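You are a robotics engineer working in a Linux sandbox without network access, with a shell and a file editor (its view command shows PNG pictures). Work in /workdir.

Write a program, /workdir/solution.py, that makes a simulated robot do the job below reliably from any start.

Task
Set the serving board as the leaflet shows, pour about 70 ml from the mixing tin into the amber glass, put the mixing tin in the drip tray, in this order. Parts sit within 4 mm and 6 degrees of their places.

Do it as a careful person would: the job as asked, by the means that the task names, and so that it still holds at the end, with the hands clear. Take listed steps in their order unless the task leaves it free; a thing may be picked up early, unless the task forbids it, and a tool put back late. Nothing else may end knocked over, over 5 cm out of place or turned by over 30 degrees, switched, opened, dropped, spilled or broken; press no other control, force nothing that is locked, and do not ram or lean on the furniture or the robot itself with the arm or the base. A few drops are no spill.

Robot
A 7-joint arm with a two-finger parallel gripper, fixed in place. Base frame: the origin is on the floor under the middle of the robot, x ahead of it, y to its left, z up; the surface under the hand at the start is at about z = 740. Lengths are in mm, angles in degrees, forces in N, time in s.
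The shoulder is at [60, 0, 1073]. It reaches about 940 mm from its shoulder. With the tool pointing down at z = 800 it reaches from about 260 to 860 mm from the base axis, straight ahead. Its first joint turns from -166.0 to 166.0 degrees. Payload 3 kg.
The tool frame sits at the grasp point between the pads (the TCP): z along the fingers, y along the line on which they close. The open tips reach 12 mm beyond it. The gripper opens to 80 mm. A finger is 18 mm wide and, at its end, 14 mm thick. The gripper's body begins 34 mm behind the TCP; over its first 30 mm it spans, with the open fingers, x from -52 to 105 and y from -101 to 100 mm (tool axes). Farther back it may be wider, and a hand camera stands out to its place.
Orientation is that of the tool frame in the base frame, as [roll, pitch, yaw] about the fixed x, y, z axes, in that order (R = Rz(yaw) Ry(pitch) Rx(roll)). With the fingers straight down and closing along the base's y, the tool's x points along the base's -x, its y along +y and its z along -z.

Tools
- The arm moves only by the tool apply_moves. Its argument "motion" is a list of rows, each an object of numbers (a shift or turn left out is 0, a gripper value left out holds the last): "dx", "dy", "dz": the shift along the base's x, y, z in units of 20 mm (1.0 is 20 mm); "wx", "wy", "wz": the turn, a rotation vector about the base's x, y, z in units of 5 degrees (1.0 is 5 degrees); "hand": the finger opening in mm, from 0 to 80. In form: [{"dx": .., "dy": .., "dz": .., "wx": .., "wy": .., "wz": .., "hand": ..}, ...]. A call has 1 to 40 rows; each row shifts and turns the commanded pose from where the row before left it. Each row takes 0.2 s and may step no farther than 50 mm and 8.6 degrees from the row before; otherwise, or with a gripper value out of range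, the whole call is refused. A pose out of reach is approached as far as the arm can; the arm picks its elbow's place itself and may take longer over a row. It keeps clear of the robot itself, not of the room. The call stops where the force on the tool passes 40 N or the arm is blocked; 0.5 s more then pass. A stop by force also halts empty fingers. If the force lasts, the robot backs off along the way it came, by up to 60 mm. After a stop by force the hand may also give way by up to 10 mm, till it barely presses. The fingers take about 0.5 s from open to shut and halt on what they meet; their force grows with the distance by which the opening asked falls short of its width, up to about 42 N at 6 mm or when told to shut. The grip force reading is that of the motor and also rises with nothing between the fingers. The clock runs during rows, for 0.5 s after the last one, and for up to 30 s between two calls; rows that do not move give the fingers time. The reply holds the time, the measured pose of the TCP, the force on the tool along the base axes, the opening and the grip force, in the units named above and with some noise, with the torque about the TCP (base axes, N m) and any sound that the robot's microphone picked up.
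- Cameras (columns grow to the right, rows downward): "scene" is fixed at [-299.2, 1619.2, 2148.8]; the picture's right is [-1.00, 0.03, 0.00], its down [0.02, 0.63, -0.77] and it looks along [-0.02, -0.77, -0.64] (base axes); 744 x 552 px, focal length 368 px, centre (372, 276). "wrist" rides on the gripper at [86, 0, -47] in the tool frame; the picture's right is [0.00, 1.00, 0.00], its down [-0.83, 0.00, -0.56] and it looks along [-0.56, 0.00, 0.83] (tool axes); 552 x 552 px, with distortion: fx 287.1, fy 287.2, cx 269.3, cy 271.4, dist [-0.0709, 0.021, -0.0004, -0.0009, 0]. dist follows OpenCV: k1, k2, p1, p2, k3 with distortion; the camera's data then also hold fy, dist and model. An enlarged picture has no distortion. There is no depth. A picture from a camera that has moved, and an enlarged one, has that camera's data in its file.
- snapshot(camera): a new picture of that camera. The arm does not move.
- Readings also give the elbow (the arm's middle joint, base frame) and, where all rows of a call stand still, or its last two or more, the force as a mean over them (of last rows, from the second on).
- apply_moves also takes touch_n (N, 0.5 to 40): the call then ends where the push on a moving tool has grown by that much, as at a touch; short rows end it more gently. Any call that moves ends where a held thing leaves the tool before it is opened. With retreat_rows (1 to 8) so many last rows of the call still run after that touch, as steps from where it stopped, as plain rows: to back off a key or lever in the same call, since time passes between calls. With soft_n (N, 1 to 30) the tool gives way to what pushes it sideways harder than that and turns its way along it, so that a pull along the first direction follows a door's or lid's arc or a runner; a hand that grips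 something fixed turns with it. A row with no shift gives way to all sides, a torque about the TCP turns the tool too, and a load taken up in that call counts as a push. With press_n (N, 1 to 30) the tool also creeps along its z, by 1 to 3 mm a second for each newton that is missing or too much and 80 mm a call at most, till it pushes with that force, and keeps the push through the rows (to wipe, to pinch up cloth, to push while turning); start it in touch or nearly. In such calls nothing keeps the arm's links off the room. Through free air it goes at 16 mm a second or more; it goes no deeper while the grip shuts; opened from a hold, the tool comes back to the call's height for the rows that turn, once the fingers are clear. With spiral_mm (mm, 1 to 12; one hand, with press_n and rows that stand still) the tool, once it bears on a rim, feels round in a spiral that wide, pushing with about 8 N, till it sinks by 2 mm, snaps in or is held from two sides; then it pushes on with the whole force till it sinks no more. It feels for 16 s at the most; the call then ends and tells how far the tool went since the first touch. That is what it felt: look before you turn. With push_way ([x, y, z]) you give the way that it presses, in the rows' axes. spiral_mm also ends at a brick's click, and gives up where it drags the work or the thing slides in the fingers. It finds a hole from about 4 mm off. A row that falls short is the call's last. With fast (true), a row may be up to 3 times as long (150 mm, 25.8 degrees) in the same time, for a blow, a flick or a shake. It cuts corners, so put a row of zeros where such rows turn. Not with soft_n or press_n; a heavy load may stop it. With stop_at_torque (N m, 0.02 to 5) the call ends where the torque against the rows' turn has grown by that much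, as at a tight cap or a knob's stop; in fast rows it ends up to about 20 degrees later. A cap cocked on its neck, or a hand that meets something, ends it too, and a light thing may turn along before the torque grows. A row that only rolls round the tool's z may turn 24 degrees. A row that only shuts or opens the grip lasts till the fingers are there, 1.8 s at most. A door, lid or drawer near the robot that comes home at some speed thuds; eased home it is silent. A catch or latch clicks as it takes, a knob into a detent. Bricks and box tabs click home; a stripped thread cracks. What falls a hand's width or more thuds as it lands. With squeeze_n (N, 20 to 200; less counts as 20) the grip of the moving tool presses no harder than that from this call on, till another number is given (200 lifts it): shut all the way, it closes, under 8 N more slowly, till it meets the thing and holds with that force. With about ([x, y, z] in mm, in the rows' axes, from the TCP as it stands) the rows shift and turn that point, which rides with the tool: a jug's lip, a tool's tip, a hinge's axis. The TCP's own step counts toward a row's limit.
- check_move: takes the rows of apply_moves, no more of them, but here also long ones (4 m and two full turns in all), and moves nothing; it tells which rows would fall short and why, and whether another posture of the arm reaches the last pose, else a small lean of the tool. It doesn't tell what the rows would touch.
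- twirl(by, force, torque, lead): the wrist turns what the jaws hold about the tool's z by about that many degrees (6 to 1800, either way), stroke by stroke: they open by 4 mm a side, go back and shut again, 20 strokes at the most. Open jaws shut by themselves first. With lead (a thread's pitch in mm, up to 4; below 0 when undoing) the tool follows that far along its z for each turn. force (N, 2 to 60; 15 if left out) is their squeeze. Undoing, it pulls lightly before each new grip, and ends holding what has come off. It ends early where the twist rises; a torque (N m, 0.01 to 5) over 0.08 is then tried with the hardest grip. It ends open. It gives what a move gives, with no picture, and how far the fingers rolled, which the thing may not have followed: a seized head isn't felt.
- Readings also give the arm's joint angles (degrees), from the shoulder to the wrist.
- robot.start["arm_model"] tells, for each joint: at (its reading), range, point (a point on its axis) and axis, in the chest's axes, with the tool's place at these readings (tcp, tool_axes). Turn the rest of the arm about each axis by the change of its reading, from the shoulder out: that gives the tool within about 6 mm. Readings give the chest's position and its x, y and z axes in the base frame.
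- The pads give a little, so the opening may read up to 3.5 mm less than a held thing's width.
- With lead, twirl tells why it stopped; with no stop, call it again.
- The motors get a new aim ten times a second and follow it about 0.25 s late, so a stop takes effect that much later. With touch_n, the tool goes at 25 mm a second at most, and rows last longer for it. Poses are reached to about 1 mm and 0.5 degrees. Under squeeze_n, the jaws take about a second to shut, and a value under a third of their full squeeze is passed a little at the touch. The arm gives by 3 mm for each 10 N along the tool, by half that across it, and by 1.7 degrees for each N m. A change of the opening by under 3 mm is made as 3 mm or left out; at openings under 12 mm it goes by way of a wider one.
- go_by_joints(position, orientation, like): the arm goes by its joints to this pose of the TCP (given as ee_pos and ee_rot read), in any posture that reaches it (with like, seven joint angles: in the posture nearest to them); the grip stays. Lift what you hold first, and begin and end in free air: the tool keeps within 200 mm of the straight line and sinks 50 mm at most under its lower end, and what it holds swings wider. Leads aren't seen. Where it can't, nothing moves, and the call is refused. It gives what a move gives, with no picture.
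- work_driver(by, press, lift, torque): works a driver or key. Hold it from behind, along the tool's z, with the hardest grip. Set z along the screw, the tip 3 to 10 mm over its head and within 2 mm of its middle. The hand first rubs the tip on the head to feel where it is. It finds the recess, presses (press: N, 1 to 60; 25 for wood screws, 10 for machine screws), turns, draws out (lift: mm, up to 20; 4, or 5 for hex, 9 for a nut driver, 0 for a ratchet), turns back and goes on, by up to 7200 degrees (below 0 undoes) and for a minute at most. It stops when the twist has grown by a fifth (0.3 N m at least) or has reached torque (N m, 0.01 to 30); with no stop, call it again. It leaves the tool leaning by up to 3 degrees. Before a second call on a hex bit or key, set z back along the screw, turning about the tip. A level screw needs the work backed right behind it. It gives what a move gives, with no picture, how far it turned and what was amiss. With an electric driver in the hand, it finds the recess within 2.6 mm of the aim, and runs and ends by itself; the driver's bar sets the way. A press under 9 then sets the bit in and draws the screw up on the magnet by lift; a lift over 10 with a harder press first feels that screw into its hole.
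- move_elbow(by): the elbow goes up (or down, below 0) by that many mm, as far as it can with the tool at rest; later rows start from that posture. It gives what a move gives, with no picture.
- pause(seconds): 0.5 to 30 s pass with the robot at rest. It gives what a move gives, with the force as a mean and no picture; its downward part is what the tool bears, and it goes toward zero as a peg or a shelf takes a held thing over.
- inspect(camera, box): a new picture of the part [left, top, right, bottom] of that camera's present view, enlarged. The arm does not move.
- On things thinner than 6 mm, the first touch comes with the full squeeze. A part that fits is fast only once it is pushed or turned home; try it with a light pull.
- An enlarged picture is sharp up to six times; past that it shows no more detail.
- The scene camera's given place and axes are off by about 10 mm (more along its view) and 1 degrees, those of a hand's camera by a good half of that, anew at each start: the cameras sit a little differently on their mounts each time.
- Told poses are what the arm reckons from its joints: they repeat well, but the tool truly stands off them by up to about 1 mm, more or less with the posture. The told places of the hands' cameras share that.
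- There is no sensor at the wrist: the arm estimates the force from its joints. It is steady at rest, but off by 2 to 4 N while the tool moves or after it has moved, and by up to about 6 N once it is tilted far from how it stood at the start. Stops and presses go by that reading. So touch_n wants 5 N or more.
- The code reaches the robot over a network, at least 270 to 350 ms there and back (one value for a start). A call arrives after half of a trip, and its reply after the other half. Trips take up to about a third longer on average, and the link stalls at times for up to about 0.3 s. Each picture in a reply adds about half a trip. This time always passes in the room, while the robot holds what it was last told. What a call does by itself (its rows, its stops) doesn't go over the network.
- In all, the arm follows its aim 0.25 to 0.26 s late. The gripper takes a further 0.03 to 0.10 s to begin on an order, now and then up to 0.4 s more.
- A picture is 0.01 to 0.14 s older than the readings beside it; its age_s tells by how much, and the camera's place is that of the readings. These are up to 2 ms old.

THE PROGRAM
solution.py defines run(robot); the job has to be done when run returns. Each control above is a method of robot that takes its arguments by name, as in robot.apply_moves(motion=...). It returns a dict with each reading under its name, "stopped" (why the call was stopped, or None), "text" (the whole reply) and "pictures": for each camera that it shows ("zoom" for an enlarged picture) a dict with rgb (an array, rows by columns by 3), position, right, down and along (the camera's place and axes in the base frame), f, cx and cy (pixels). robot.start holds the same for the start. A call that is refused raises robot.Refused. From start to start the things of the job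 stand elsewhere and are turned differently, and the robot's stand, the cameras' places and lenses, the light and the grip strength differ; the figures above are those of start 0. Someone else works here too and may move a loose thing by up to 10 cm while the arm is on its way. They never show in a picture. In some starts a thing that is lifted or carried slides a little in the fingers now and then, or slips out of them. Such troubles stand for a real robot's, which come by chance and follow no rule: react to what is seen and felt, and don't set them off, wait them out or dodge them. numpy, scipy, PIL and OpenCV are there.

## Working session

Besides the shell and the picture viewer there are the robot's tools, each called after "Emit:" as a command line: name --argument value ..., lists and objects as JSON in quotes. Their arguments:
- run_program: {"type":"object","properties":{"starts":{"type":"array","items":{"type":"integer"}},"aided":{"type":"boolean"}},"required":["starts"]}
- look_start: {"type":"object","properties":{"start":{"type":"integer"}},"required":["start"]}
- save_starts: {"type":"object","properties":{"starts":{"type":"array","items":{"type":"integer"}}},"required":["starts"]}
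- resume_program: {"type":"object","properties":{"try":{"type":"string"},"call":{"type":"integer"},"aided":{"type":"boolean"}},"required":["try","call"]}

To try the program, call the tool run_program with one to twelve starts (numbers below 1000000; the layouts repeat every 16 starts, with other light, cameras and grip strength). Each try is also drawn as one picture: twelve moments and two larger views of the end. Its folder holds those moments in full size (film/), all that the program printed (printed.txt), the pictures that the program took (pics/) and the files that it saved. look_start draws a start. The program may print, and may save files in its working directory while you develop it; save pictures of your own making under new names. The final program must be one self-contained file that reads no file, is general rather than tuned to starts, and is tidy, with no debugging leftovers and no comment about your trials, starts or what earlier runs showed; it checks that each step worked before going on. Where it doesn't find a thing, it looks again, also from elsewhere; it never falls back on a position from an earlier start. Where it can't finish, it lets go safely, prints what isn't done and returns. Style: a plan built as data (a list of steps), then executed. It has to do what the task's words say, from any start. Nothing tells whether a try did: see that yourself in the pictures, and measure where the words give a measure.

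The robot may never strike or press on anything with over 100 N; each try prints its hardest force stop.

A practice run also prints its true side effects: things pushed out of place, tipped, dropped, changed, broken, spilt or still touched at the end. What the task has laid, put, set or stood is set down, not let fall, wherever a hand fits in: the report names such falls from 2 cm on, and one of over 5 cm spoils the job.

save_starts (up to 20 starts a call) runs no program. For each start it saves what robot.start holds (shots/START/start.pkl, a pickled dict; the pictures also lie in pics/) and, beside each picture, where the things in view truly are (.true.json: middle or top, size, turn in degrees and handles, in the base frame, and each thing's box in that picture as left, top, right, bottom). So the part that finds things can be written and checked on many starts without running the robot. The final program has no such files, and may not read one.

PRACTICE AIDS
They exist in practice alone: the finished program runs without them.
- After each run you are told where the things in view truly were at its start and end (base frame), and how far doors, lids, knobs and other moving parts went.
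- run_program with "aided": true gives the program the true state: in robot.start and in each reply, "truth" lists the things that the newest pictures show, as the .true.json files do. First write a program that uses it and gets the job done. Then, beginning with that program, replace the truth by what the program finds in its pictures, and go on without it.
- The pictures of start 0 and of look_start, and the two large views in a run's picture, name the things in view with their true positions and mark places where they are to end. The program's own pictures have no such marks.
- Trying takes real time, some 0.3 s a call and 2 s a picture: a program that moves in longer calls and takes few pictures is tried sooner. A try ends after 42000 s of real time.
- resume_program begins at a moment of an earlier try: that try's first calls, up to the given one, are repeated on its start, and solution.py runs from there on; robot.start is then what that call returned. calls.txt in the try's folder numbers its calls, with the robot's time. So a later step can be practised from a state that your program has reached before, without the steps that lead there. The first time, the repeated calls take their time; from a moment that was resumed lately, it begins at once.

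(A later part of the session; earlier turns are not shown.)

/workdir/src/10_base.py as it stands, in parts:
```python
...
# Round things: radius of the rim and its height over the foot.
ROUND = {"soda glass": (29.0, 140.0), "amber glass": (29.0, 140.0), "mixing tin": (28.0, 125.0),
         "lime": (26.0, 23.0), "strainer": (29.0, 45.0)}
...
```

View /workdir/runs/008_start1/film.png

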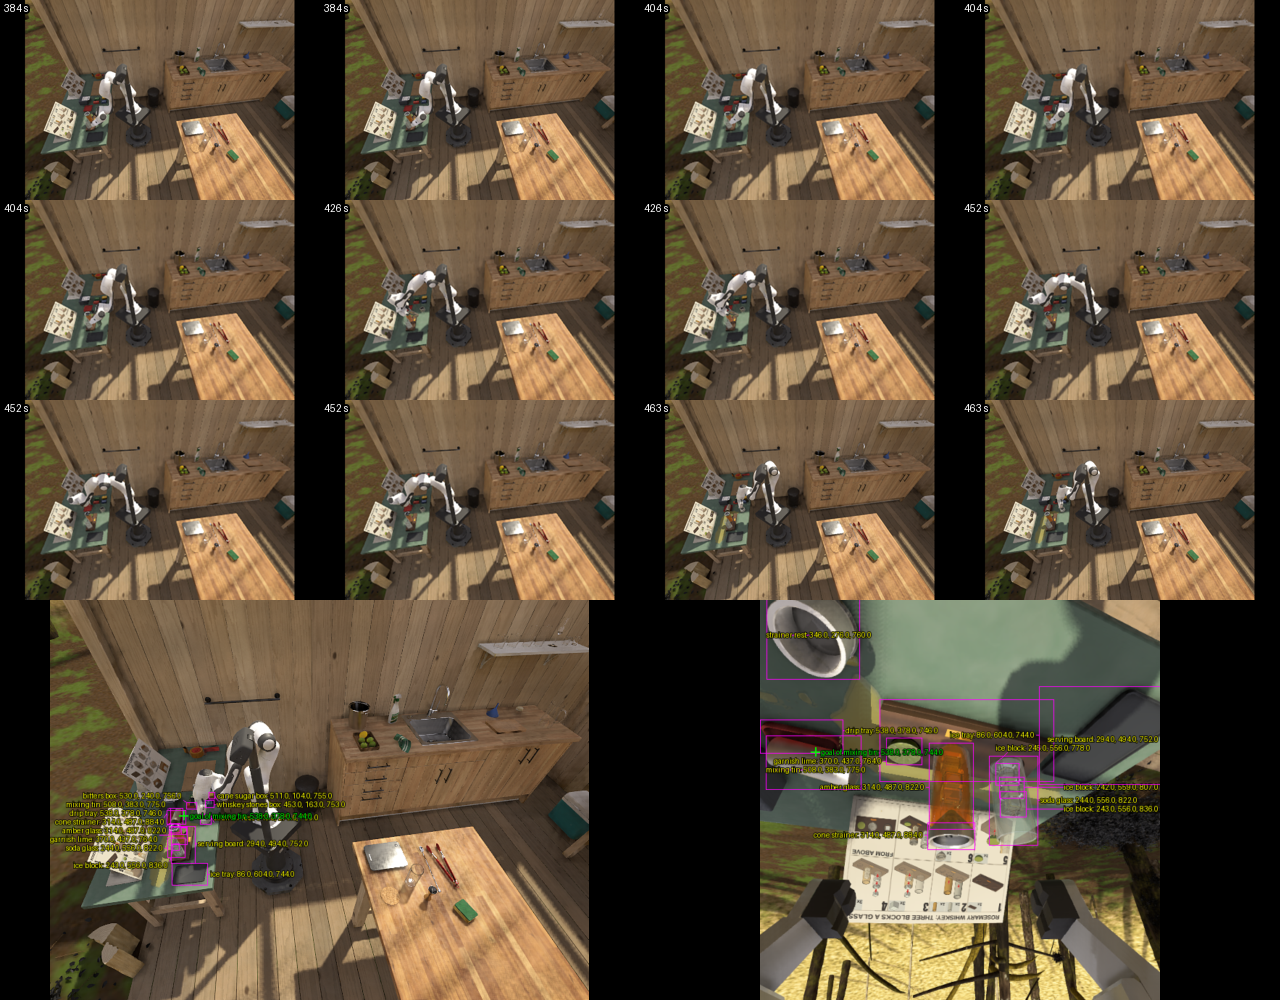

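View /workdir/dev/v.png

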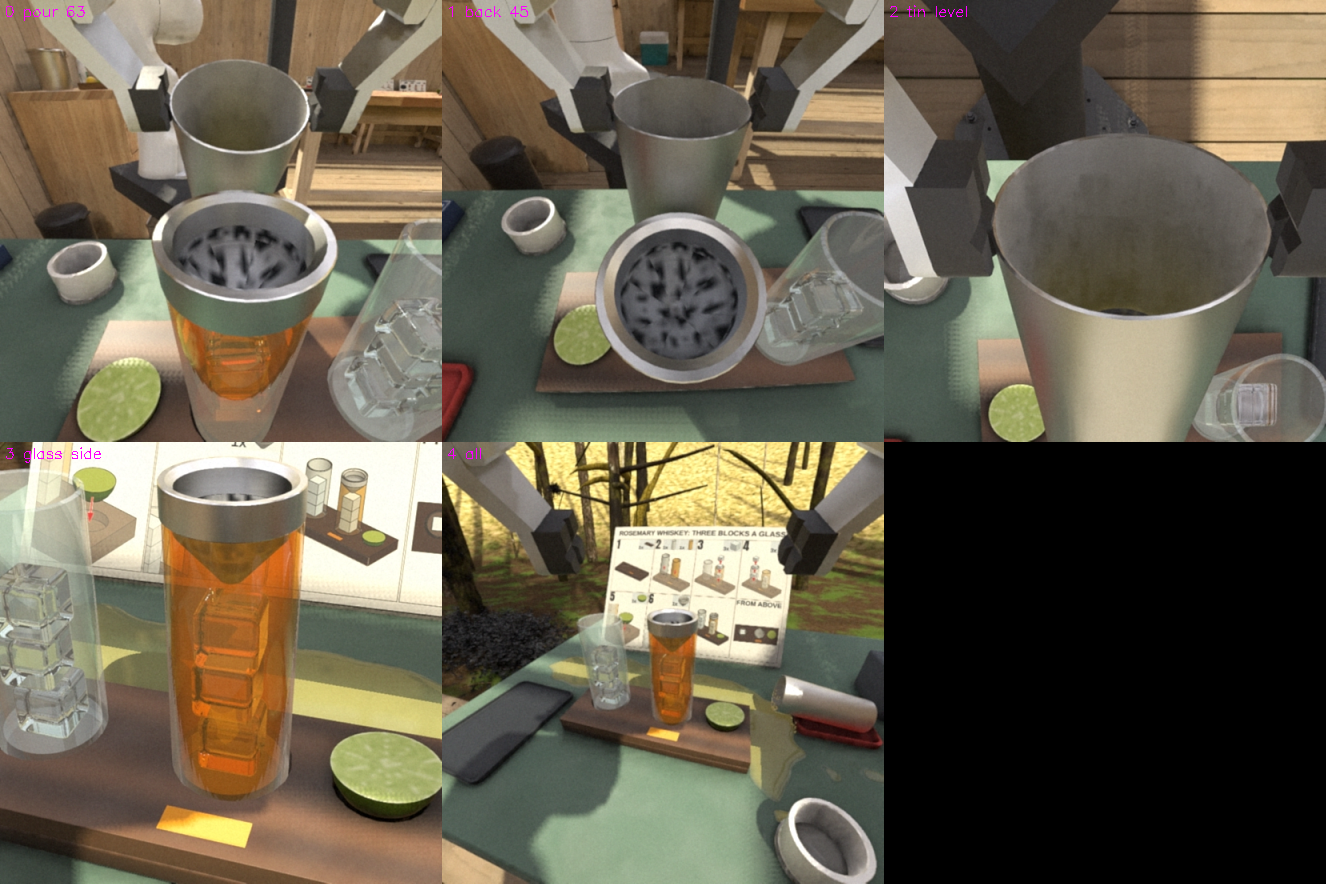

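```bash
cd /workdir; cat dev/mech2.py; cat runs/007_start1/printed.txt | cut -c1-220; sed -n '215,275p' runs/007_start1/calls.txt | tr '\n' ';'
```

```text
# mechanics test with the truth
import pickle,time
NAMES={'serving board':'board','garnish lime':'lime','cone strainer':'strainer'}
def run(robot):
    robot.start['arm_model']=pickle.load(open('/workdir/shots/1/start.pkl','rb'))['arm_model']
    arm=Arm(robot); K=arm.linkage; log=[]; T={}; ice=[]
    def upd(r):
        I=[t for t in r['truth'] if t['name']=='ice block']
        for t in r['truth']:
            if 'centre' in t and t['name']!='ice block': T[NAMES.get(t['name'],t['name'])]=t
            elif 'top' in t: T['drips']=t
        if I: ice[:]=I
    upd(robot.start)
    def snap(tag,P=None,size=130):
        if P is None: r=robot.snapshot(camera='wrist')
        else:
            p,R=arm.measured(); C=R@np.array([[0,1,0],[-.8268,0,-.5625],[-.5625,0,.8268]]).T; d=(P-p-R@CAMERA_AT)@C
            w=min(270,287*size/2/d[2]); u=np.clip(269+287*d[:2]/d[2],w,552-w)
            r=robot.inspect(camera='wrist',box=[int(u[0]-w),int(u[1]-w),int(u[0]+w),int(u[1]+w)])
        log.append({**arm.reading,**r,'tag':tag}); upd(r)
    def say(tag,name=None):
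        r=arm.reading; upd(r); t=T.get(name)
        print(f"{r['t']:.0f} {tag}",r['ee_pos'],r['contact_force'],r['opening'],r['gripper_force'],r['stopped'],(t['centre'],t['yaw'],t['tilt']) if t else '',[l for l in r['text'].split('\n') if l.split(':')[0] not in ('t','ee_pos','ee_rot','contact_force','ft_torque','opening','gripper_force','joint angles','elbow','chest position','chest axes',"joints allow a turn about the tool's z of",'mean force')])
    def top(n): t=T[n]; return np.array(t['centre'])+[0,0,t['size'][2]/2]
    def room(*skip):
        H=HeightMap(T['board']['centre'])
        for n,t in T.items():
            if n in skip or 'centre' not in t: continue
            th=Thing(t['centre'],t['yaw']); a,b=t['size'][0]/2,t['size'][1]/2
            o=th.top+a*level(np.arange(0,360,20.)) if a==b or n=='strainer' else th.point([[a,b],[-a,b],[-a,-b],[a,-b]])
            if n=='leaflet': o=th.point([[a,b],[-a,b],[-a,-30],[a,-30]])
            H.build(H.covered(o),t['foot_top_z'][1])
        return H
    def board(): return Thing(top('board'),T['board']['yaw'])
    def plan(name,a,b,leans,h1=None,h2=None,opening=80,skip=(),lift=1050,dl=0):
        h1=np.arange(0,360,15.) if h1 is None else h1; h2=np.arange(0,360,15.) if h2 is None else h2; leans=np.array(leans,float)[:,None]
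        t=time.time()
        r1=rate_poses(K,room(name),a,h1,leans,opening,lift); r2=rate_poses(K,room(name,*skip),b,h2,leans+dl,opening,lift)
        r1=r1-.002*abs(wrap(h1-K.bearing(a)-180)); r2=r2-.002*abs(wrap(h2-K.bearing(b)-180))
        i=np.argmax(np.minimum(r1.max(1),r2.max(1))-.08*abs(leans[:,0]))
        print('plan',name,leans[i],r1[i].max(),r2[i].max(),h1[r1[i].argmax()],h2[r2[i].argmax()],round(time.time()-t,1))
        return Pose(a,h1[r1[i].argmax()],leans[i,0]),Pose(b,h2[r2[i].argmax()],(leans+dl)[i,0])
    def pick(name,a,opening,hover,lift):
        arm.grip(opening,squeeze_n=200); arm.travel(a.shifted(UP*(hover+90)),1020); snap(name+' far',a.point); say('far',name)
        arm.move(a.shifted(UP*hover)); snap(name+' near',a.point); say('near',name)
        arm.feel_down(a.point[2]); say('down',name); arm.grip(0); say('grip',name); snap(name+' grip')
        arm.move(a.raised_to(lift),speed=150); snap(name+' lifted'); say('lifted',name)
    try:
        for r in pickle.load(open('/workdir/runs/006_start1/log.pkl','rb')): upd(r)
        L=40.
        a,b=plan('mixing tin',top('mixing tin')-UP*10,np.array(T['drips']['top'])+UP*115,[L],skip=['drip tray'])
        for attempt in range(3):
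            try:
                for dz in (5,10,15,20,30,40,95):
                    arm.move(arm.pose.shifted(UP*dz),speed=100); say('lift','mixing tin')
                break
            except Trouble as e:
                say(str(e),'mixing tin'); snap('lost'); arm.grip(80); arm.wait(2); say('after','mixing tin'); a=replace(a,point=top('mixing tin')-UP*10); arm.travel(a.shifted(UP*30),900); arm.feel_down(a.point[2]); arm.grip(0)
        snap('tin level',arm.point,80)
        G=top('amber glass')+UP*15
        def pp(h,th,extra=0):
            lip=G-8*level(h)+UP*(8+21*np.tan(np.radians(92-max(th,40)))+extra)
            return Pose(lip-tool_axes(h,L-th)@(tool_axes(0,L).T@[28,0,10]),h,L-th)
        hs=np.arange(0,360,15.); load=(np.vstack([r*level(np.arange(0,360,30.))+UP*z for r,z in((24,-115),(26,-60))]))@tool_axes(0,L)
        rt=np.min([rate_poses(K,room('mixing tin','amber glass','strainer'),np.array([pp(h,th).point for h in hs]),hs,L-th,56,1050,load) for th in (45,65,88)],0)
        h=hs[rt.argmax()]; print('pour',rt.round(0),h)
        arm.move(replace(pp(h,45).raised_to(1070),lean=L),speed=120,spin=30); arm.move(pp(h,45).raised_to(1070),pp(h,45),speed=100,spin=20); snap('pour 45'); say('45','mixing tin')
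        last=45
        for th in (60,66,70,73,76,79):
            arm.follow([pp(h,x) for x in np.arange(last+1,th+.1,1.)]); snap(f'pour {th}'); arm.wait(3); say(str(th),'mixing tin'); snap(f'pour {th} late',arm.point,110); last=th
        arm.follow([pp(h,x) for x in np.arange(last-2,44,-2.)]); snap('back 45',arm.point,110)
        arm.move(pp(h,45).raised_to(1070),replace(pp(h,45).raised_to(1070),lean=L),speed=100,spin=20); snap('tin level',arm.point,80)
        arm.travel(b.shifted(UP*20),1070,speed=150); arm.feel_down(b.point[2]-5,2); say('touch','mixing tin'); arm.grip(80); arm.move(arm.pose.raised_to(1020)); snap('tin placed',b.point); say('placed','mixing tin')
        for da in (180,130,230):
            hd=K.bearing(G)+da; arm.travel(Pose(G+UP*90+260*level(hd)-tool_axes(hd,-25.)@CAMERA_AT,hd,-25.),1020); snap('glass side',G-UP*80,200)
        print(log[-1]['truth'])
    finally: pickle.dump(log,open('log.pkl','wb'))
plan mixing tin [40.] 18.948687518473058 19.836670454383796 0.0 300.0 0.1
387 lift [161.2, 458.7, 859.3] [0.0, -2.3, -3.0] 54.7 39.8 None ([161.0, 459.0, 806.0], -100.0, 0) []
388 lift [161.1, 458.9, 870.4] [-0.5, -2.5, -1.8] 54.7 39.8 None ([162.0, 459.0, 817.0], -100.0, 0) []
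389 lift [161.0, 459.3, 886.1] [0.2, -0.9, 0.2] 44.8 0.1 None ([162.0, 460.0, 803.0], -101.0, 0) []
390 a move ended early (stopped in row 1: the held thing left the tool; the commanded pose is now the measured one) [160.8, 459.4, 886.6] [0.2, -1.9, -0.6] 0.0 31.1 stopped in row 1: the held thing left the tool; the com
395 after [160.8, 459.4, 886.4] [0.2, -1.9, -0.6] 80.2 0.1 None ([162.0, 460.0, 803.0], -101.0, 0) []
402 lift [162.3, 459.8, 859.5] [0.4, -1.8, -1.6] 54.7 40.0 None ([162.0, 460.0, 807.0], -101.0, 1) []
403 lift [162.1, 459.6, 869.7] [0.9, -1.3, -0.6] 54.7 40.4 None ([162.0, 460.0, 817.0], -101.0, 1) []
404 lift [162.0, 459.4, 885.3] [-0.7, -1.4, -2.2] 54.7 39.6 None ([162.0, 459.0, 833.0], -101.0, 1) []
405 lift [162.2, 459.9, 905.5] [0.8, -1.5, -1.6] 54.7 40.1 None ([162.0, 460.0, 853.0], -101.0, 0) []
407 lift [162.1, 459.9, 935.1] [-1.3, -1.8, -0.8] 54.7 40.0 None ([162.0, 460.0, 883.0], -101.0, 0) []
408 lift [162.2, 460.0, 975.2] [0.9, -1.3, -2.5] 54.7 39.9 None ([162.0, 460.0, 923.0], -101.0, 1) []
411 lift [161.8, 460.2, 1070.5] [-0.5, -1.4, -2.2] 54.7 39.8 None ([162.0, 460.0, 1018.0], -101.0, 1) []
pour [ 14.  17.  18.  19.  18.  15.  -0. -33. -43. -33. -25. -19. -14. -12.
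 -14. -29. -48.   2.  14.   5.  -2.  -2.  -2.   5.] 45.0
421 45 [289.6, 462.6, 949.9] [-1.5, 0.4, -3.0] 54.7 40.1 None ([264.0, 436.0, 913.0], -52.0, 45) []
430 60 [292.6, 465.7, 946.6] [-0.5, 0.3, -1.4] 54.7 40.1 None ([261.0, 433.0, 921.0], -50.0, 60) []
437 66 [294.1, 467.0, 946.3] [-1.3, 0.6, -3.0] 54.7 40.0 None ([261.0, 432.0, 925.0], -49.0, 66) []
444 70 [295.5, 468.7, 945.8] [-1.8, 0.6, -4.2] 54.7 39.7 None ([261.0, 433.0, 928.0], -48.0, 70) []
450 73 [296.2, 469.1, 946.1] [-0.3, 1.2, -3.6] 54.3 39.9 None ([261.0, 433.0, 931.0], -48.0, 73) []
457 76 [296.9, 470.2, 945.4] [-0.1, 0.4, -1.8] 54.3 39.7 None ([261.0, 434.0, 933.0], -47.0, 75) []
463 79 [298.7, 470.5, 945.0] [0.2, 0.6, -2.8] 54.3 39.2 None ([263.0, 433.0, 935.0], -46.0, 78) []
486 touch [538.9, 378.4, 859.2] [-0.1, -0.2, -0.5] 54.3 39.2 stopped in row 13: the force on the tool changed by as much as was asked; the commanded pose now lies on the row's line, as far along as the tool got ([539.0, 
490 placed [538.2, 378.0, 1019.9] [0.3, -0.7, -0.2] 80.2 0.0 None ([538.0, 377.0, 807.0], -161.0, 0) []
[{'name': 'serving board', 'centre': [294.0, 494.0, 752.0], 'size': [260.0, 105.0, 24.0], 'yaw': -44.0, 'tilt': 0, 'foot_top_z': [740.0, 764.0]}, {'name': 'amber glass', 'centre': [314.0, 487.0, 822.0], 'size': [58.0, 58
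215 389.1 s apply_moves;216 389.9 s apply_moves;217 390.3 s snapshot;218 392.1 s apply_moves;219 395.0 s pause;220 396.4 s apply_moves;221 398.9 s apply_moves;222 400.7 s apply_moves;223 401.8 s apply_moves;224 402.8 s apply_moves;225 404.1 s apply_moves;226 405.3 s apply_moves;227 406.8 s apply_moves;228 408.4 s apply_moves;229 410.9 s apply_moves;230 411.2 s inspect;231 414.9 s apply_moves;232 421.4 s apply_moves;233 421.7 s snapshot;234 425.9 s apply_moves;235 426.2 s snapshot;236 430.2 s pause;237 430.6 s inspect;238 432.9 s apply_moves;239 433.2 s snapshot;240 437.2 s pause;241 437.6 s inspect;242 439.5 s apply_moves;243 439.8 s snapshot;244 443.9 s pause;245 444.3 s inspect;246 445.9 s apply_moves;247 446.2 s snapshot;248 450.2 s pause;249 450.6 s inspect;250 452.2 s apply_moves;251 452.6 s snapshot;252 456.6 s pause;253 457.0 s inspect;254 458.7 s apply_moves;255 459.0 s snapshot;256 463.0 s pause;257 463.4 s inspect;258 467.8 s apply_moves;259 468.2 s inspect;260 474.9 s apply_moves;261 475.2 s inspect;262 482.9 s apply_moves;263 486.4 s apply_moves;264 487.7 s apply_moves;265 489.8 s apply_moves;266 490.2 s inspect;267 495.0 s apply_moves;268 495.4 s inspect;269 498.8 s apply_moves;270 499.2 s inspect;271 504.6 s apply_moves;272 505.0 s inspect;
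```

```bash
cd /workdir
python - <<'E'
import pickle,numpy as np
from scipy.spatial.transform import Rotation as Ro
for run in ('007_start1','008_start1'):
  for r in pickle.load(open(f'runs/{run}/log.pkl','rb')):
    t=[t for t in r['truth'] if t['name']=='mixing tin']
    R=Ro.from_euler('xyz',r['ee_rot'],degrees=True).as_matrix()
    if t: print(run,r['tag'],r['opening'],r['gripper_force'],r['contact_force'],r['ft_torque'],(R.T@(np.array(t[0]['centre'])-r['ee_pos'])).round(0),t[0]['tilt'])
E
grep -E "grip|lifted|hover|touch|down" runs/006_start1/printed.txt | cut -c1-170 | head -70
```

```text
007_start1 lost 0.0 31.1 [0.2, -1.9, -0.6] [0.31, -0.17, -0.14] [-53.  -0.  65.] 0
007_start1 tin level 54.7 39.8 [-0.5, -1.4, -2.2] [0.13, -0.16, -0.27] [-34.   0.  40.] 1
007_start1 pour 45 54.7 40.1 [-1.5, 0.4, -3.0] [0.12, -0.31, 0.34] [-34.   0.  40.] 45
007_start1 pour 60 54.7 39.9 [-0.4, 0.4, -1.9] [-0.06, -0.33, -0.05] [-33.   1.  40.] 60
007_start1 pour 60 late 54.7 40.1 [-0.5, 0.3, -1.4] [0.01, -0.36, -0.02] [-34.   1.  40.] 60
007_start1 pour 66 54.7 40.0 [-1.5, 1.0, -3.2] [-0.23, -0.4, 0.16] [-34.   1.  39.] 66
007_start1 pour 66 late 54.7 40.0 [-1.3, 0.6, -3.0] [-0.2, -0.4, 0.14] [-34.   1.  40.] 66
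007_start1 pour 70 54.7 40.0 [-1.6, -0.3, -3.5] [-0.12, -0.44, 0.22] [-34.   1.  40.] 70
007_start1 pour 70 late 54.7 39.7 [-1.8, 0.6, -4.2] [-0.22, -0.44, 0.24] [-34.   1.  40.] 70
007_start1 pour 73 54.7 39.5 [-0.4, 1.1, -3.7] [-0.2, -0.22, 0.13] [-34.   0.  40.] 73
007_start1 pour 73 late 54.3 39.9 [-0.3, 1.2, -3.6] [-0.21, -0.21, 0.13] [-34.   0.  40.] 73
007_start1 pour 76 54.3 39.9 [-0.1, 0.4, -1.9] [-0.05, -0.25, 0.05] [-34.   0.  40.] 75
007_start1 pour 76 late 54.3 39.7 [-0.1, 0.4, -1.8] [-0.05, -0.24, 0.04] [-34.   0.  40.] 75
007_start1 pour 79 54.3 39.6 [0.0, -0.2, -3.7] [0.09, -0.33, -0.12] [-34.   0.  41.] 78
007_start1 pour 79 late 54.3 39.2 [0.2, 0.6, -2.8] [0.1, -0.32, -0.11] [-34.   1.  40.] 78
007_start1 back 45 54.3 39.9 [1.4, -1.3, -1.3] [0.24, -0.09, 0.06] [-33.   1.  40.] 44
007_start1 tin level 54.3 39.2 [0.6, -2.0, -1.0] [0.24, -0.22, 0.0] [-33.   1.  42.] 1
007_start1 tin placed 80.2 0.0 [0.3, -0.7, -0.2] [0.25, -0.02, -0.06] [-135.    2.  165.] 0
007_start1 glass side 80.2 0.2 [0.1, -1.5, 0.0] [0.12, -0.16, 0.05] [ -78. -249.  238.] 0
007_start1 glass side 80.2 0.1 [0.5, 0.3, 0.3] [-0.15, -0.17, -0.06] [-248. -154.  318.] 0
007_start1 glass side 80.2 0.0 [0.2, -1.6, 1.4] [0.12, -0.19, 0.03] [  99. -164.  157.] 0
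008_start1 pour 63 54.3 40.7 [0.3, 0.2, -2.9] [-0.17, -0.23, -0.07] [-17.   2.  68.] 32
008_start1 back 45 54.3 40.4 [-0.7, -0.8, -2.6] [0.16, -0.07, -0.08] [-4.  1. 69.] 2
008_start1 tin level 54.3 39.6 [-0.8, -1.4, -1.7] [0.03, -0.21, -0.06] [-16.   1.  68.] 32
008_start1 glass side 80.2 0.1 [-0.5, -0.5, 1.1] [0.03, -0.23, -0.12] [ -55. -221.  263.] 82
008_start1 all 80.2 0.1 [-0.5, -0.5, 1.1] [0.03, -0.23, -0.12] [ -55. -221.  263.] 82
51 down [276.8, 719.4, 867.5] [0.0, 1.1, -1.7] 80.2 0.0 None ([277.0, 720.0, 810.0], -124.0, 0) []
52 grip [276.7, 719.6, 867.8] [-0.2, 0.9, -1.7] 57.8 39.8 None ([277.0, 720.0, 810.0], -124.0, 0) []
56 lifted [276.4, 720.0, 1049.6] [-0.7, -1.5, -3.3] 57.8 40.3 None ([276.0, 720.0, 992.0], -124.0, 0) []
67 hover [243.6, 556.6, 895.9] [-1.1, -0.6, -2.0] 57.8 40.3 None ([244.0, 556.0, 838.0], -5.0, 1) []
71 touch [243.5, 556.6, 880.1] [-0.7, 0.4, 0.7] 57.8 39.7 stopped in row 12: the force on the tool changed by as much as was asked; the commanded pose now lies on the row
88 down [437.4, 513.6, 867.7] [-0.2, 0.0, -1.2] 79.4 0.0 None ([437.0, 513.0, 810.0], 166.0, 0) []
90 grip [437.6, 513.2, 867.9] [-0.5, 0.5, 0.0] 57.0 40.0 None ([438.0, 512.0, 810.0], 165.0, 0) []
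94 lifted [437.3, 513.3, 1049.7] [-0.4, 1.3, -2.9] 57.0 39.6 None ([437.0, 512.0, 992.0], 166.0, 1) []
103 hover [315.2, 487.3, 896.3] [0.4, -0.6, -2.0] 57.0 40.1 None ([314.0, 488.0, 838.0], 75.0, 0) []
106 touch [315.5, 486.7, 880.0] [-0.7, -1.6, 0.0] 57.0 40.3 stopped in row 12: the force on the tool changed by as much as was asked; the commanded pose now lies on the r
125 down [20.3, 585.3, 775.3] [-1.0, 0.5, 0.6] 44.1 0.0 None  []
126 grip [20.4, 585.3, 775.4] [-0.9, 0.5, 0.6] 28.1 39.2 None  []
130 lifted [21.0, 584.8, 1019.9] [0.5, 0.1, -1.3] 28.1 39.7 None  []
154 down [62.0, 541.3, 776.2] [-0.1, -0.6, -0.2] 43.7 0.0 None  []
156 grip [62.0, 541.3, 776.3] [-0.1, -0.6, -0.2] 28.1 40.6 None  []
160 lifted [61.6, 541.3, 1020.5] [0.4, -1.2, -0.7] 28.1 39.9 None  []
193 down [63.6, 626.8, 775.5] [0.9, -0.8, -2.0] 44.1 0.2 None  []
195 grip [63.6, 626.8, 775.5] [0.5, -0.4, -2.0] 28.1 40.0 None  []
199 lifted [63.4, 626.7, 1020.9] [-0.1, -0.1, -1.5] 28.1 40.4 None  []
223 down [105.1, 583.0, 775.4] [-0.6, 1.4, -2.0] 44.1 0.1 None  []
225 grip [105.1, 583.1, 775.7] [-0.6, 1.5, -2.0] 28.1 40.2 None  []
229 lifted [105.2, 582.4, 1020.9] [-0.4, 0.1, -1.4] 28.1 39.8 None  []
252 down [108.2, 667.7, 776.4] [-0.5, -0.4, -0.1] 44.1 0.1 None  []
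254 grip [108.2, 667.6, 776.3] [-0.3, -0.1, -0.3] 27.7 39.3 None  []
258 lifted [108.0, 667.6, 1020.6] [0.0, 1.1, -0.6] 27.7 40.2 None  []
283 down [148.6, 623.8, 775.8] [0.2, 0.0, -0.1] 43.7 0.0 None  []
284 grip [148.6, 623.7, 775.9] [0.1, 0.0, -0.4] 28.1 40.8 None  []
288 lifted [148.3, 624.0, 1020.9] [-1.1, -1.0, -1.4] 28.1 39.4 None  []
311 down [238.3, 346.8, 768.0] [-0.2, -0.8, -0.1] 69.9 0.1 None ([239.0, 346.0, 752.0], -57.0, 0) []
313 grip [238.3, 346.7, 768.2] [-0.5, -1.0, 0.1] 42.9 33.2 None ([239.0, 346.0, 752.0], -57.0, 0) []
317 lifted [238.4, 346.4, 1021.1] [-0.9, -0.3, -0.4] 42.9 33.3 None ([239.0, 345.0, 1005.0], -57.0, 0) []
328 touch [368.4, 436.8, 779.7] [-0.5, -0.3, 0.1] 42.9 32.9 stopped in row 8: the force on the tool changed by as much as was asked; the commanded pose now lies on the ro
347 down [409.6, 331.7, 781.5] [-0.6, 0.4, 0.6] 79.8 0.0 None ([409.0, 332.0, 762.0], 112.0, 0) []
349 grip [409.0, 331.2, 781.3] [0.6, 1.1, 0.1] 58.1 39.9 None ([409.0, 332.0, 763.0], 112.0, 0) []
353 lifted [409.7, 331.5, 1019.8] [-0.9, -0.8, -2.8] 58.1 40.1 None ([410.0, 332.0, 1002.0], 112.0, 0) []
367 touch [314.1, 487.3, 903.4] [-1.9, -1.2, 0.5] 58.1 39.7 stopped in row 12: the force on the tool changed by as much as was asked; the commanded pose now lies on the r
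384 down [160.6, 459.4, 855.5] [-0.4, -2.3, 0.0] 80.2 0.1 None ([161.0, 459.0, 803.0], -100.0, 0) []
386 grip [160.6, 459.1, 855.5] [-0.4, -2.5, 0.0] 54.7 39.9 None ([161.0, 459.0, 803.0], -100.0, 0) []
    arm.move(a.raised_to(lift),speed=150); snap(name+' lifted'); say('lifted',name)
```

```bash
cd /workdir; python - <<'E'
import pickle,json,glob,numpy as np
s=pickle.load(open('shots/1/start.pkl','rb')); print(s['arm_model']); print(s['text'][:1500]); print(s.keys())
print(glob.glob('shots/1/*'),glob.glob('shots/1/pics/*'))
E
cat dev/mont.py | head -40; cat dev/meas.py
```

```text
{'at': [67.23, -28.95, 22.53, 126.32, 10.83, 80.98, 85.36], 'range': [[-164.0, 164.0], [-99.0, 99.0], [-164.0, 164.0], [6.0, 174.0], [-164.0, 164.0], [-33.0, 179.0], [-209.0, 119.0]], 'point': [[60.0, 0.0, 0.0], [60.0, 0.0, 0.0], [0.8, -141.1, 276.5], [-2.5, -67.3, 313.4], [13.1, 324.6, 332.7], [13.1, 324.6, 332.7], [20.0, 412.2, 225.6]], 'axis': [[0.0, 0.0, 1.0], [-0.9221, 0.387, 0.0], [-0.1873, -0.4464, 0.875], [-0.9815, 0.0482, -0.1855], [0.0783, 0.9843, -0.158], [-0.9969, 0.0793, 0.0], [-0.0001, -0.0013, -1.0]], 'slides': [False, False, False, False, False, False, False], 'tcp': [20.0, 412.1, 125.6], 'tool_axes': [[-1.0, -0.0017, 0.0001], [-0.0017, 1.0, -0.0013], [-0.0001, -0.0013, -1.0]]}
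t: 0.0
ee_pos: [20.1, 412.0, 1198.8]
ee_rot: [-179.9, 0.0, -179.9]
contact_force: [0.0, 0.0, 0.0]
ft_torque: [0.0, 0.0, 0.0]
opening: 80.2
gripper_force: 0.1
joint angles: [67.2, -29.0, 22.5, 126.3, 10.8, 81.0, 85.4]
elbow: [-2.9, -66.9, 1386.1]
chest position: [0.1, 0.1, 1072.8]
chest axes: [[1.0, 0.0, 0.0], [0.0, 1.0, 0.0], [0.0, 0.0, 1.0]]
dict_keys(['stopped', 'text', 't', 'ee_pos', 'ee_rot', 'contact_force', 'ft_torque', 'opening', 'gripper_force', 'joint angles', 'elbow', 'chest position', 'chest axes', 'pictures', 'arm_model'])
['shots/1/start.pkl', 'shots/1/pics'] ['shots/1/pics/000_wrist.true.json', 'shots/1/pics/000_scene.png', 'shots/1/pics/000_wrist.json', 'shots/1/pics/000_scene.json', 'shots/1/pics/000_scene.true.json', 'shots/1/pics/000_wrist.png']
import pickle,numpy as np,cv2,json
from PIL import Image
for g in range(4):
    ims=[]
    for i in range(4*g,4*g+4):
        s=pickle.load(open(f'shots/{i}/start.pkl','rb'))
        im=s['pictures']['wrist']['rgb'][::-1,::-1].copy()
        im=cv2.resize(im,None,fx=1.5,fy=1.5,interpolation=cv2.INTER_CUBIC)
        cv2.putText(im,str(i),(10,30),0,1,(255,0,0),2)
        ims.append(im)
    Image.fromarray(np.vstack([np.hstack(ims[:2]),np.hstack(ims[2:])])).save(f'dev/m{g}.png')
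for i in range(16):
    s=pickle.load(open(f'shots/{i}/start.pkl','rb'))
    print(i,s['ee_pos'],s['ee_rot'],s['chest position'],s['pictures']['scene']['position'],s['pictures']['scene']['f'],s['pictures']['wrist']['f'])
    seen=set()
    for c in ['wrist','scene']:
      for t in json.load(open(f'shots/{i}/pics/000_{c}.true.json'))['things']:
        k=(t['name'],str(t.get('centre',t.get('top'))))
        if k in seen: continue
        seen.add(k)
        print('    ',c[0],t['name'],t.get('centre',t.get('top')),t['size'],t['yaw'],t.get('tilt'),t.get('foot_top_z'))
import sys; sys.path.insert(0,'dev')
from cal0 import *
from PIL import Image
from scipy.ndimage import map_coordinates,gaussian_filter1d
log=pickle.load(open('runs/004_start0/log.pkl','rb'))
X=np.array([5.35,-4.95,5.3,0.23,0.06,-0.47])
def V(i):
    v=View(list(log[i]['pictures'].values())[0]); v.set(X); return v
def prof(v,c,rs,ang):
    P=np.array(c)+rs[None,:,None]*np.stack([np.cos(ang),np.sin(ang),0*ang],-1)[:,None]
    uv=v.proj(P).astype(np.float32)
    return cv2.remap(v.rgb,uv[...,0],uv[...,1],cv2.INTER_LINEAR).astype(float)
def fit(vs,c,r,w=2.5,sign=0,arc=(0,360),freez=False):
    ang=np.radians(np.arange(arc[0],arc[1],4.)); c=np.array(c,float)
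    for it in range(3):
        rays=[]
        for v in vs:
            rs=np.arange(r-w,r+w,0.1); p=gaussian_filter1d(prof(v,c,rs,ang),3,axis=1,order=1)
            g=np.linalg.norm(p,axis=2) if sign==0 else sign*p.sum(2)
            rr=rs[g.argmax(1)]; P=c+rr[:,None]*np.c_[np.cos(ang),np.sin(ang),0*ang]; rays.append((v.c,P-v.c))
        def res(x):
            z=x[3] if freez else c[2]
            return np.concatenate([np.linalg.norm((o+d*((z-o[2])/d[:,2:]))[:,:2]-x[:2],axis=1)-x[2] for o,d in rays])
        s=least_squares(res,[c[0],c[1],r,c[2]],loss='cauchy',f_scale=.3); c=np.array([s.x[0],s.x[1],s.x[3] if freez else c[2]]); r=s.x[2]
    return c,round(r,2),round(np.median(abs(s.fun)),2)
if __name__=='__main__':
    B=np.array([634,179,764.]);u=np.array([np.cos(np.radians(-86)),np.sin(np.radians(-86)),0]);n=np.array([-u[1],u[0],0])
    for a,r in((-80,30),(20,30),(93,22)):
        c,r,e=fit([V(20),V(22)],B+a*u+5*n,r,4,1,freez=True); print('recess',c,r,e,(c-B)@u,(c-B)@n)
    print('tin outer',fit([V(24),V(26),V(28)],[564,-85,865],28,1.5,-1,freez=True))
    print('tin inner',fit([V(24)],[564,-85,865],27,1.5,1))
    for z in (780,790,800,810): print('liquid',fit([V(24)],[564,-85,z],24,3,1))
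    ims=[V(20).rect(B,(150,65),0.25,-86),V(22).rect(B,(150,65),0.25,-86),V(22).rect(B-[0,0,12],(150,65),0.25,-86)]
    for im in ims:
        for k in range(0,im.shape[1],40): im[:6 if k%200 else 16,k]=255
        for k in range(20,im.shape[0],40): im[k,:6 if (k-60)%200 else 16]=255
    Image.fromarray(np.vstack(ims)).save('dev/v1.png')
    # side sections
    def side(v,c,h,half=40,res=.2):
        d=np.array(c)-v.c[:2]; d/=np.linalg.norm(d); t=np.array([d[1],-d[0],0])
        P=np.r_[c,0]+np.arange(-half,half,res)[None,:,None]*t+np.arange(740+h,715,-res)[:,None,None]*[0,0,1]
        uv=v.proj(P).astype(np.float32); im=cv2.remap(v.rgb,uv[...,0],uv[...,1],cv2.INTER_CUBIC)
        for k in range(0,im.shape[0],50): im[k,::4]=255
        for k in range(0,im.shape[1],50): im[::4,k]=255
        return im
    Image.fromarray(np.hstack([side(V(26),[564,-85],160),side(V(30),[752,201],160),side(V(32),[755,392],160)])).save('dev/v2.png')
```

View /workdir/dev/m0.png

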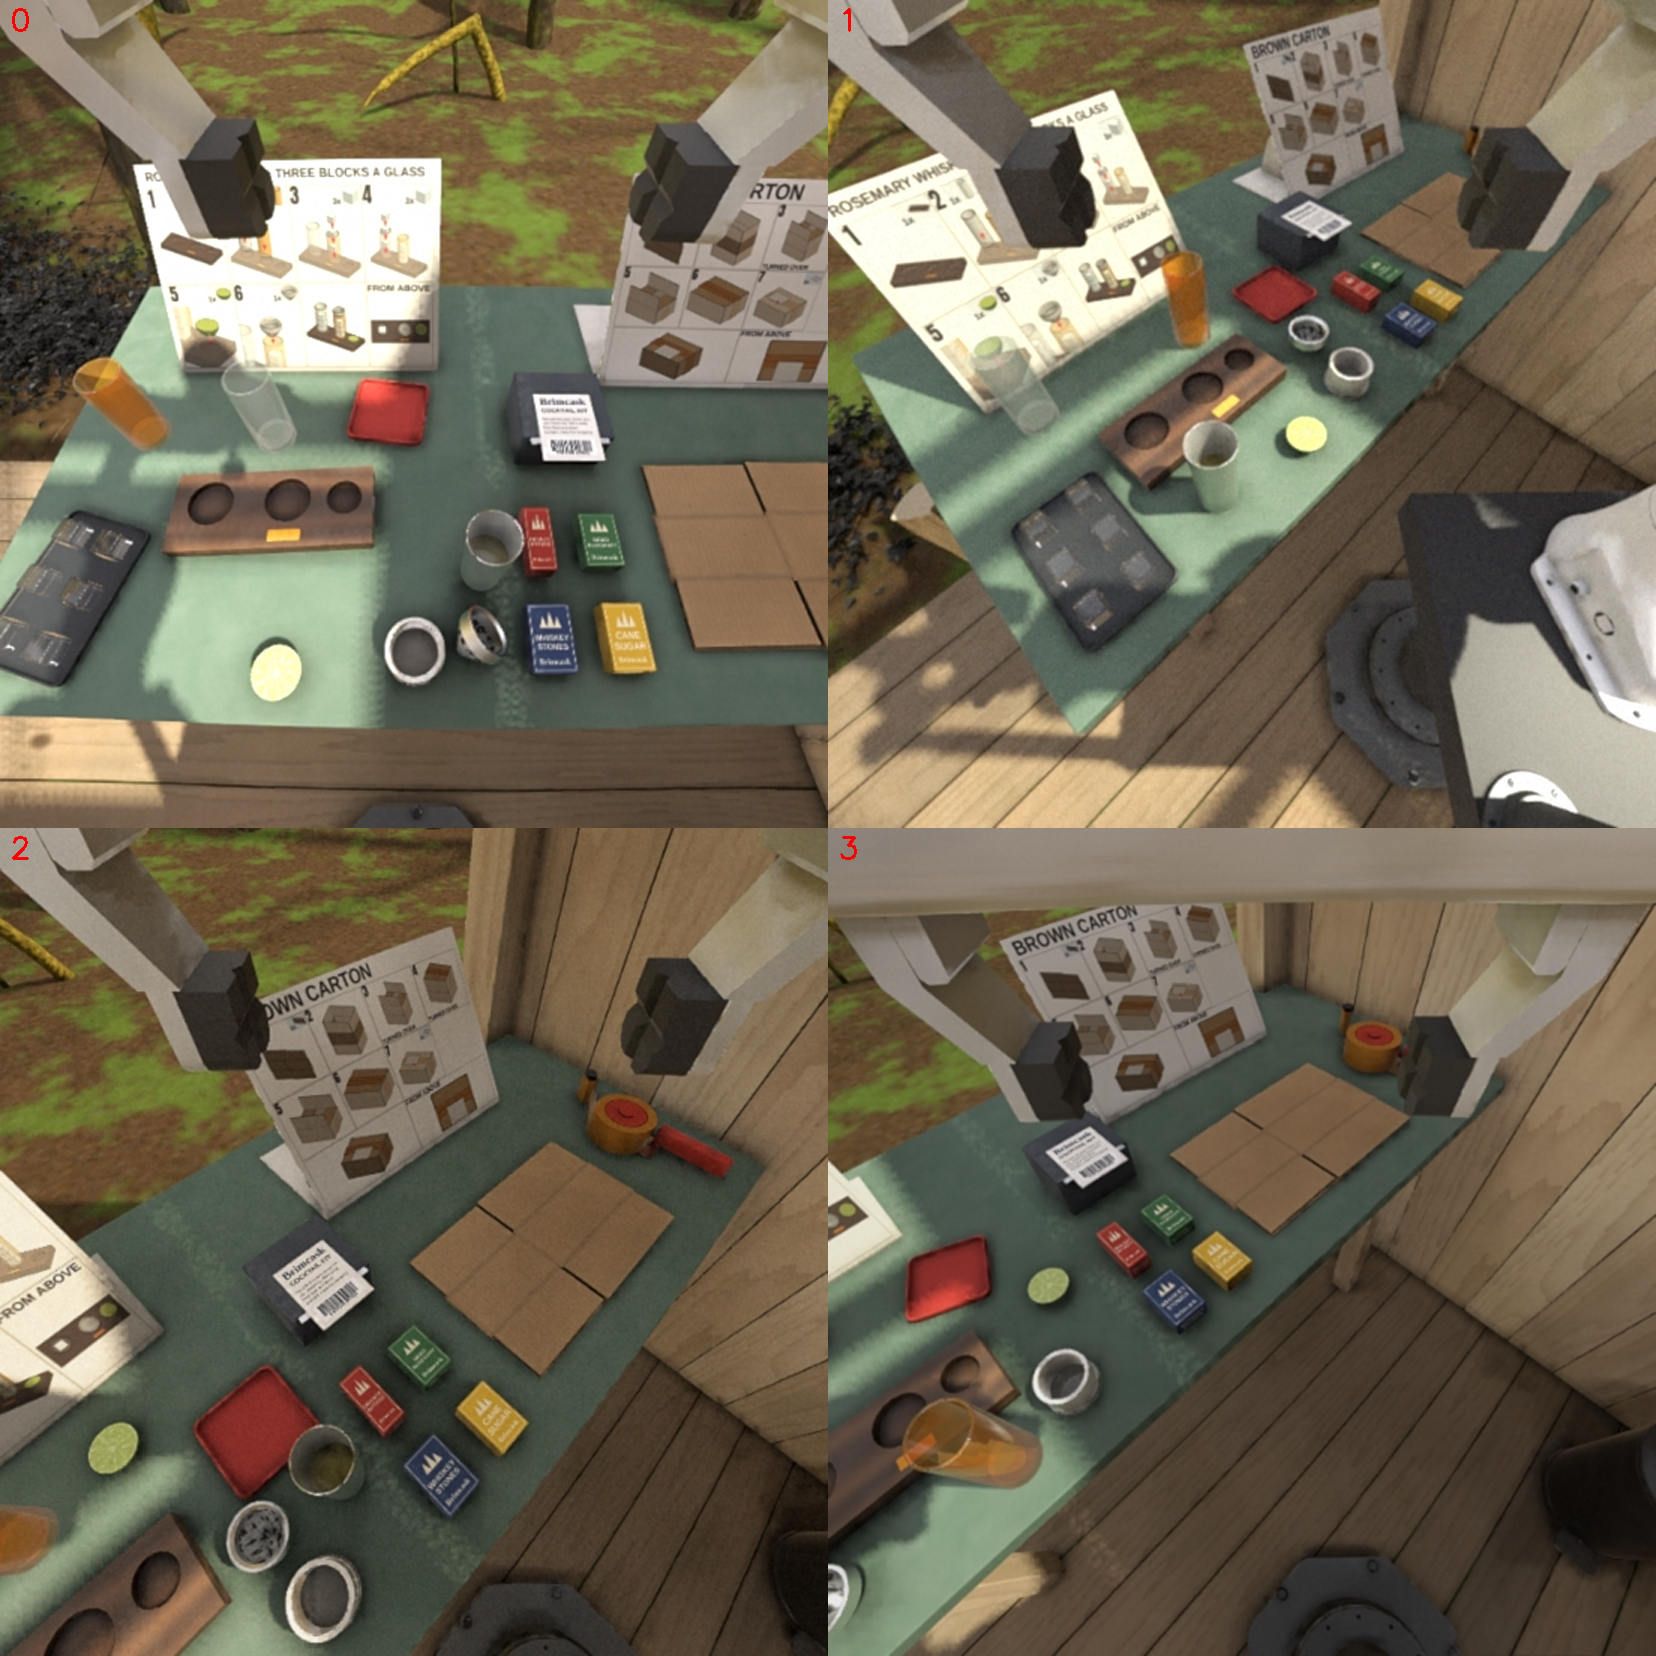

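```bash
cd /workdir; cat > dev/truth.py <<'E'
import json,pickle,numpy as np
def things(i):
    out=[];seen=set()
    for c in ['wrist','scene']:
        for t in json.load(open(f'/workdir/shots/{i}/pics/000_{c}.true.json'))['things']:
            k=(t['name'],str(t.get('centre',t.get('top'))))
            if k not in seen: seen.add(k); out.append(t)
    return out
def start(i): return pickle.load(open(f'/workdir/shots/{i}/start.pkl','rb'))
E
python - <<'E'
import sys; sys.path.insert(0,'dev')
from truth import *
import cv2
from PIL import Image
ims=[]
for i in range(16):
    im=np.full((400,400,3),255,np.uint8); s=start(i); T=things(i)
    B=[t for t in T if t['name']=='serving board']
    az=np.arctan2(B[0]['centre'][1],B[0]['centre'][0]-60) if B else np.arctan2(s['ee_pos'][1],s['ee_pos'][0]-60)
    Rm=np.array([[np.sin(az),-np.cos(az)],[-np.cos(az),-np.sin(az)]])
    P=lambda p:(np.array([200,400])+(np.array(p)[...,:2]-[60,0])@Rm.T*0.36).astype(np.int32)
    for r in (400,600,800): cv2.circle(im,(200,400),int(r*.36),(220,220,220),1)
    for t in T:
        if 'centre' not in t: continue
        a,b=t['size'][0]/2,t['size'][1]/2; y=np.radians(t['yaw']); u=np.array([np.cos(y),np.sin(y)]); v=np.array([-u[1],u[0]]); c=np.array(t['centre'][:2])
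        col={'mixing tin':(0,0,255),'drip tray':(255,0,0),'amber glass':(255,140,0),'soda glass':(0,200,200),'garnish lime':(0,180,0),'cone strainer':(200,0,200),'serving board':(120,60,0)}.get(t['name'],(90,90,90))
        if t['name'] in('mixing tin','amber glass','soda glass','garnish lime','cone strainer','strainer rest'): cv2.circle(im,tuple(P(c)),int(a*.36),col,2)
        else: cv2.polylines(im,[P(np.array([c+a*u+b*v,c-a*u+b*v,c-a*u-b*v,c+a*u-b*v]))],True,col,1)
        if t['foot_top_z'][1]>790 and col==(90,90,90): cv2.putText(im,str(int(t['foot_top_z'][1])),tuple(P(c)),0,.35,(0,0,0),1)
    cv2.drawMarker(im,tuple(P(s['ee_pos'])),(0,0,0),0,8)
    cv2.putText(im,str(i),(5,20),0,.7,(0,0,0),2); im[:,0]=0; im[0]=0; ims.append(im[:340])
Image.fromarray(np.vstack([np.hstack(ims[k:k+4]) for k in range(0,16,4)])).save('dev/v.png')
E
```

```text
(no output)
```

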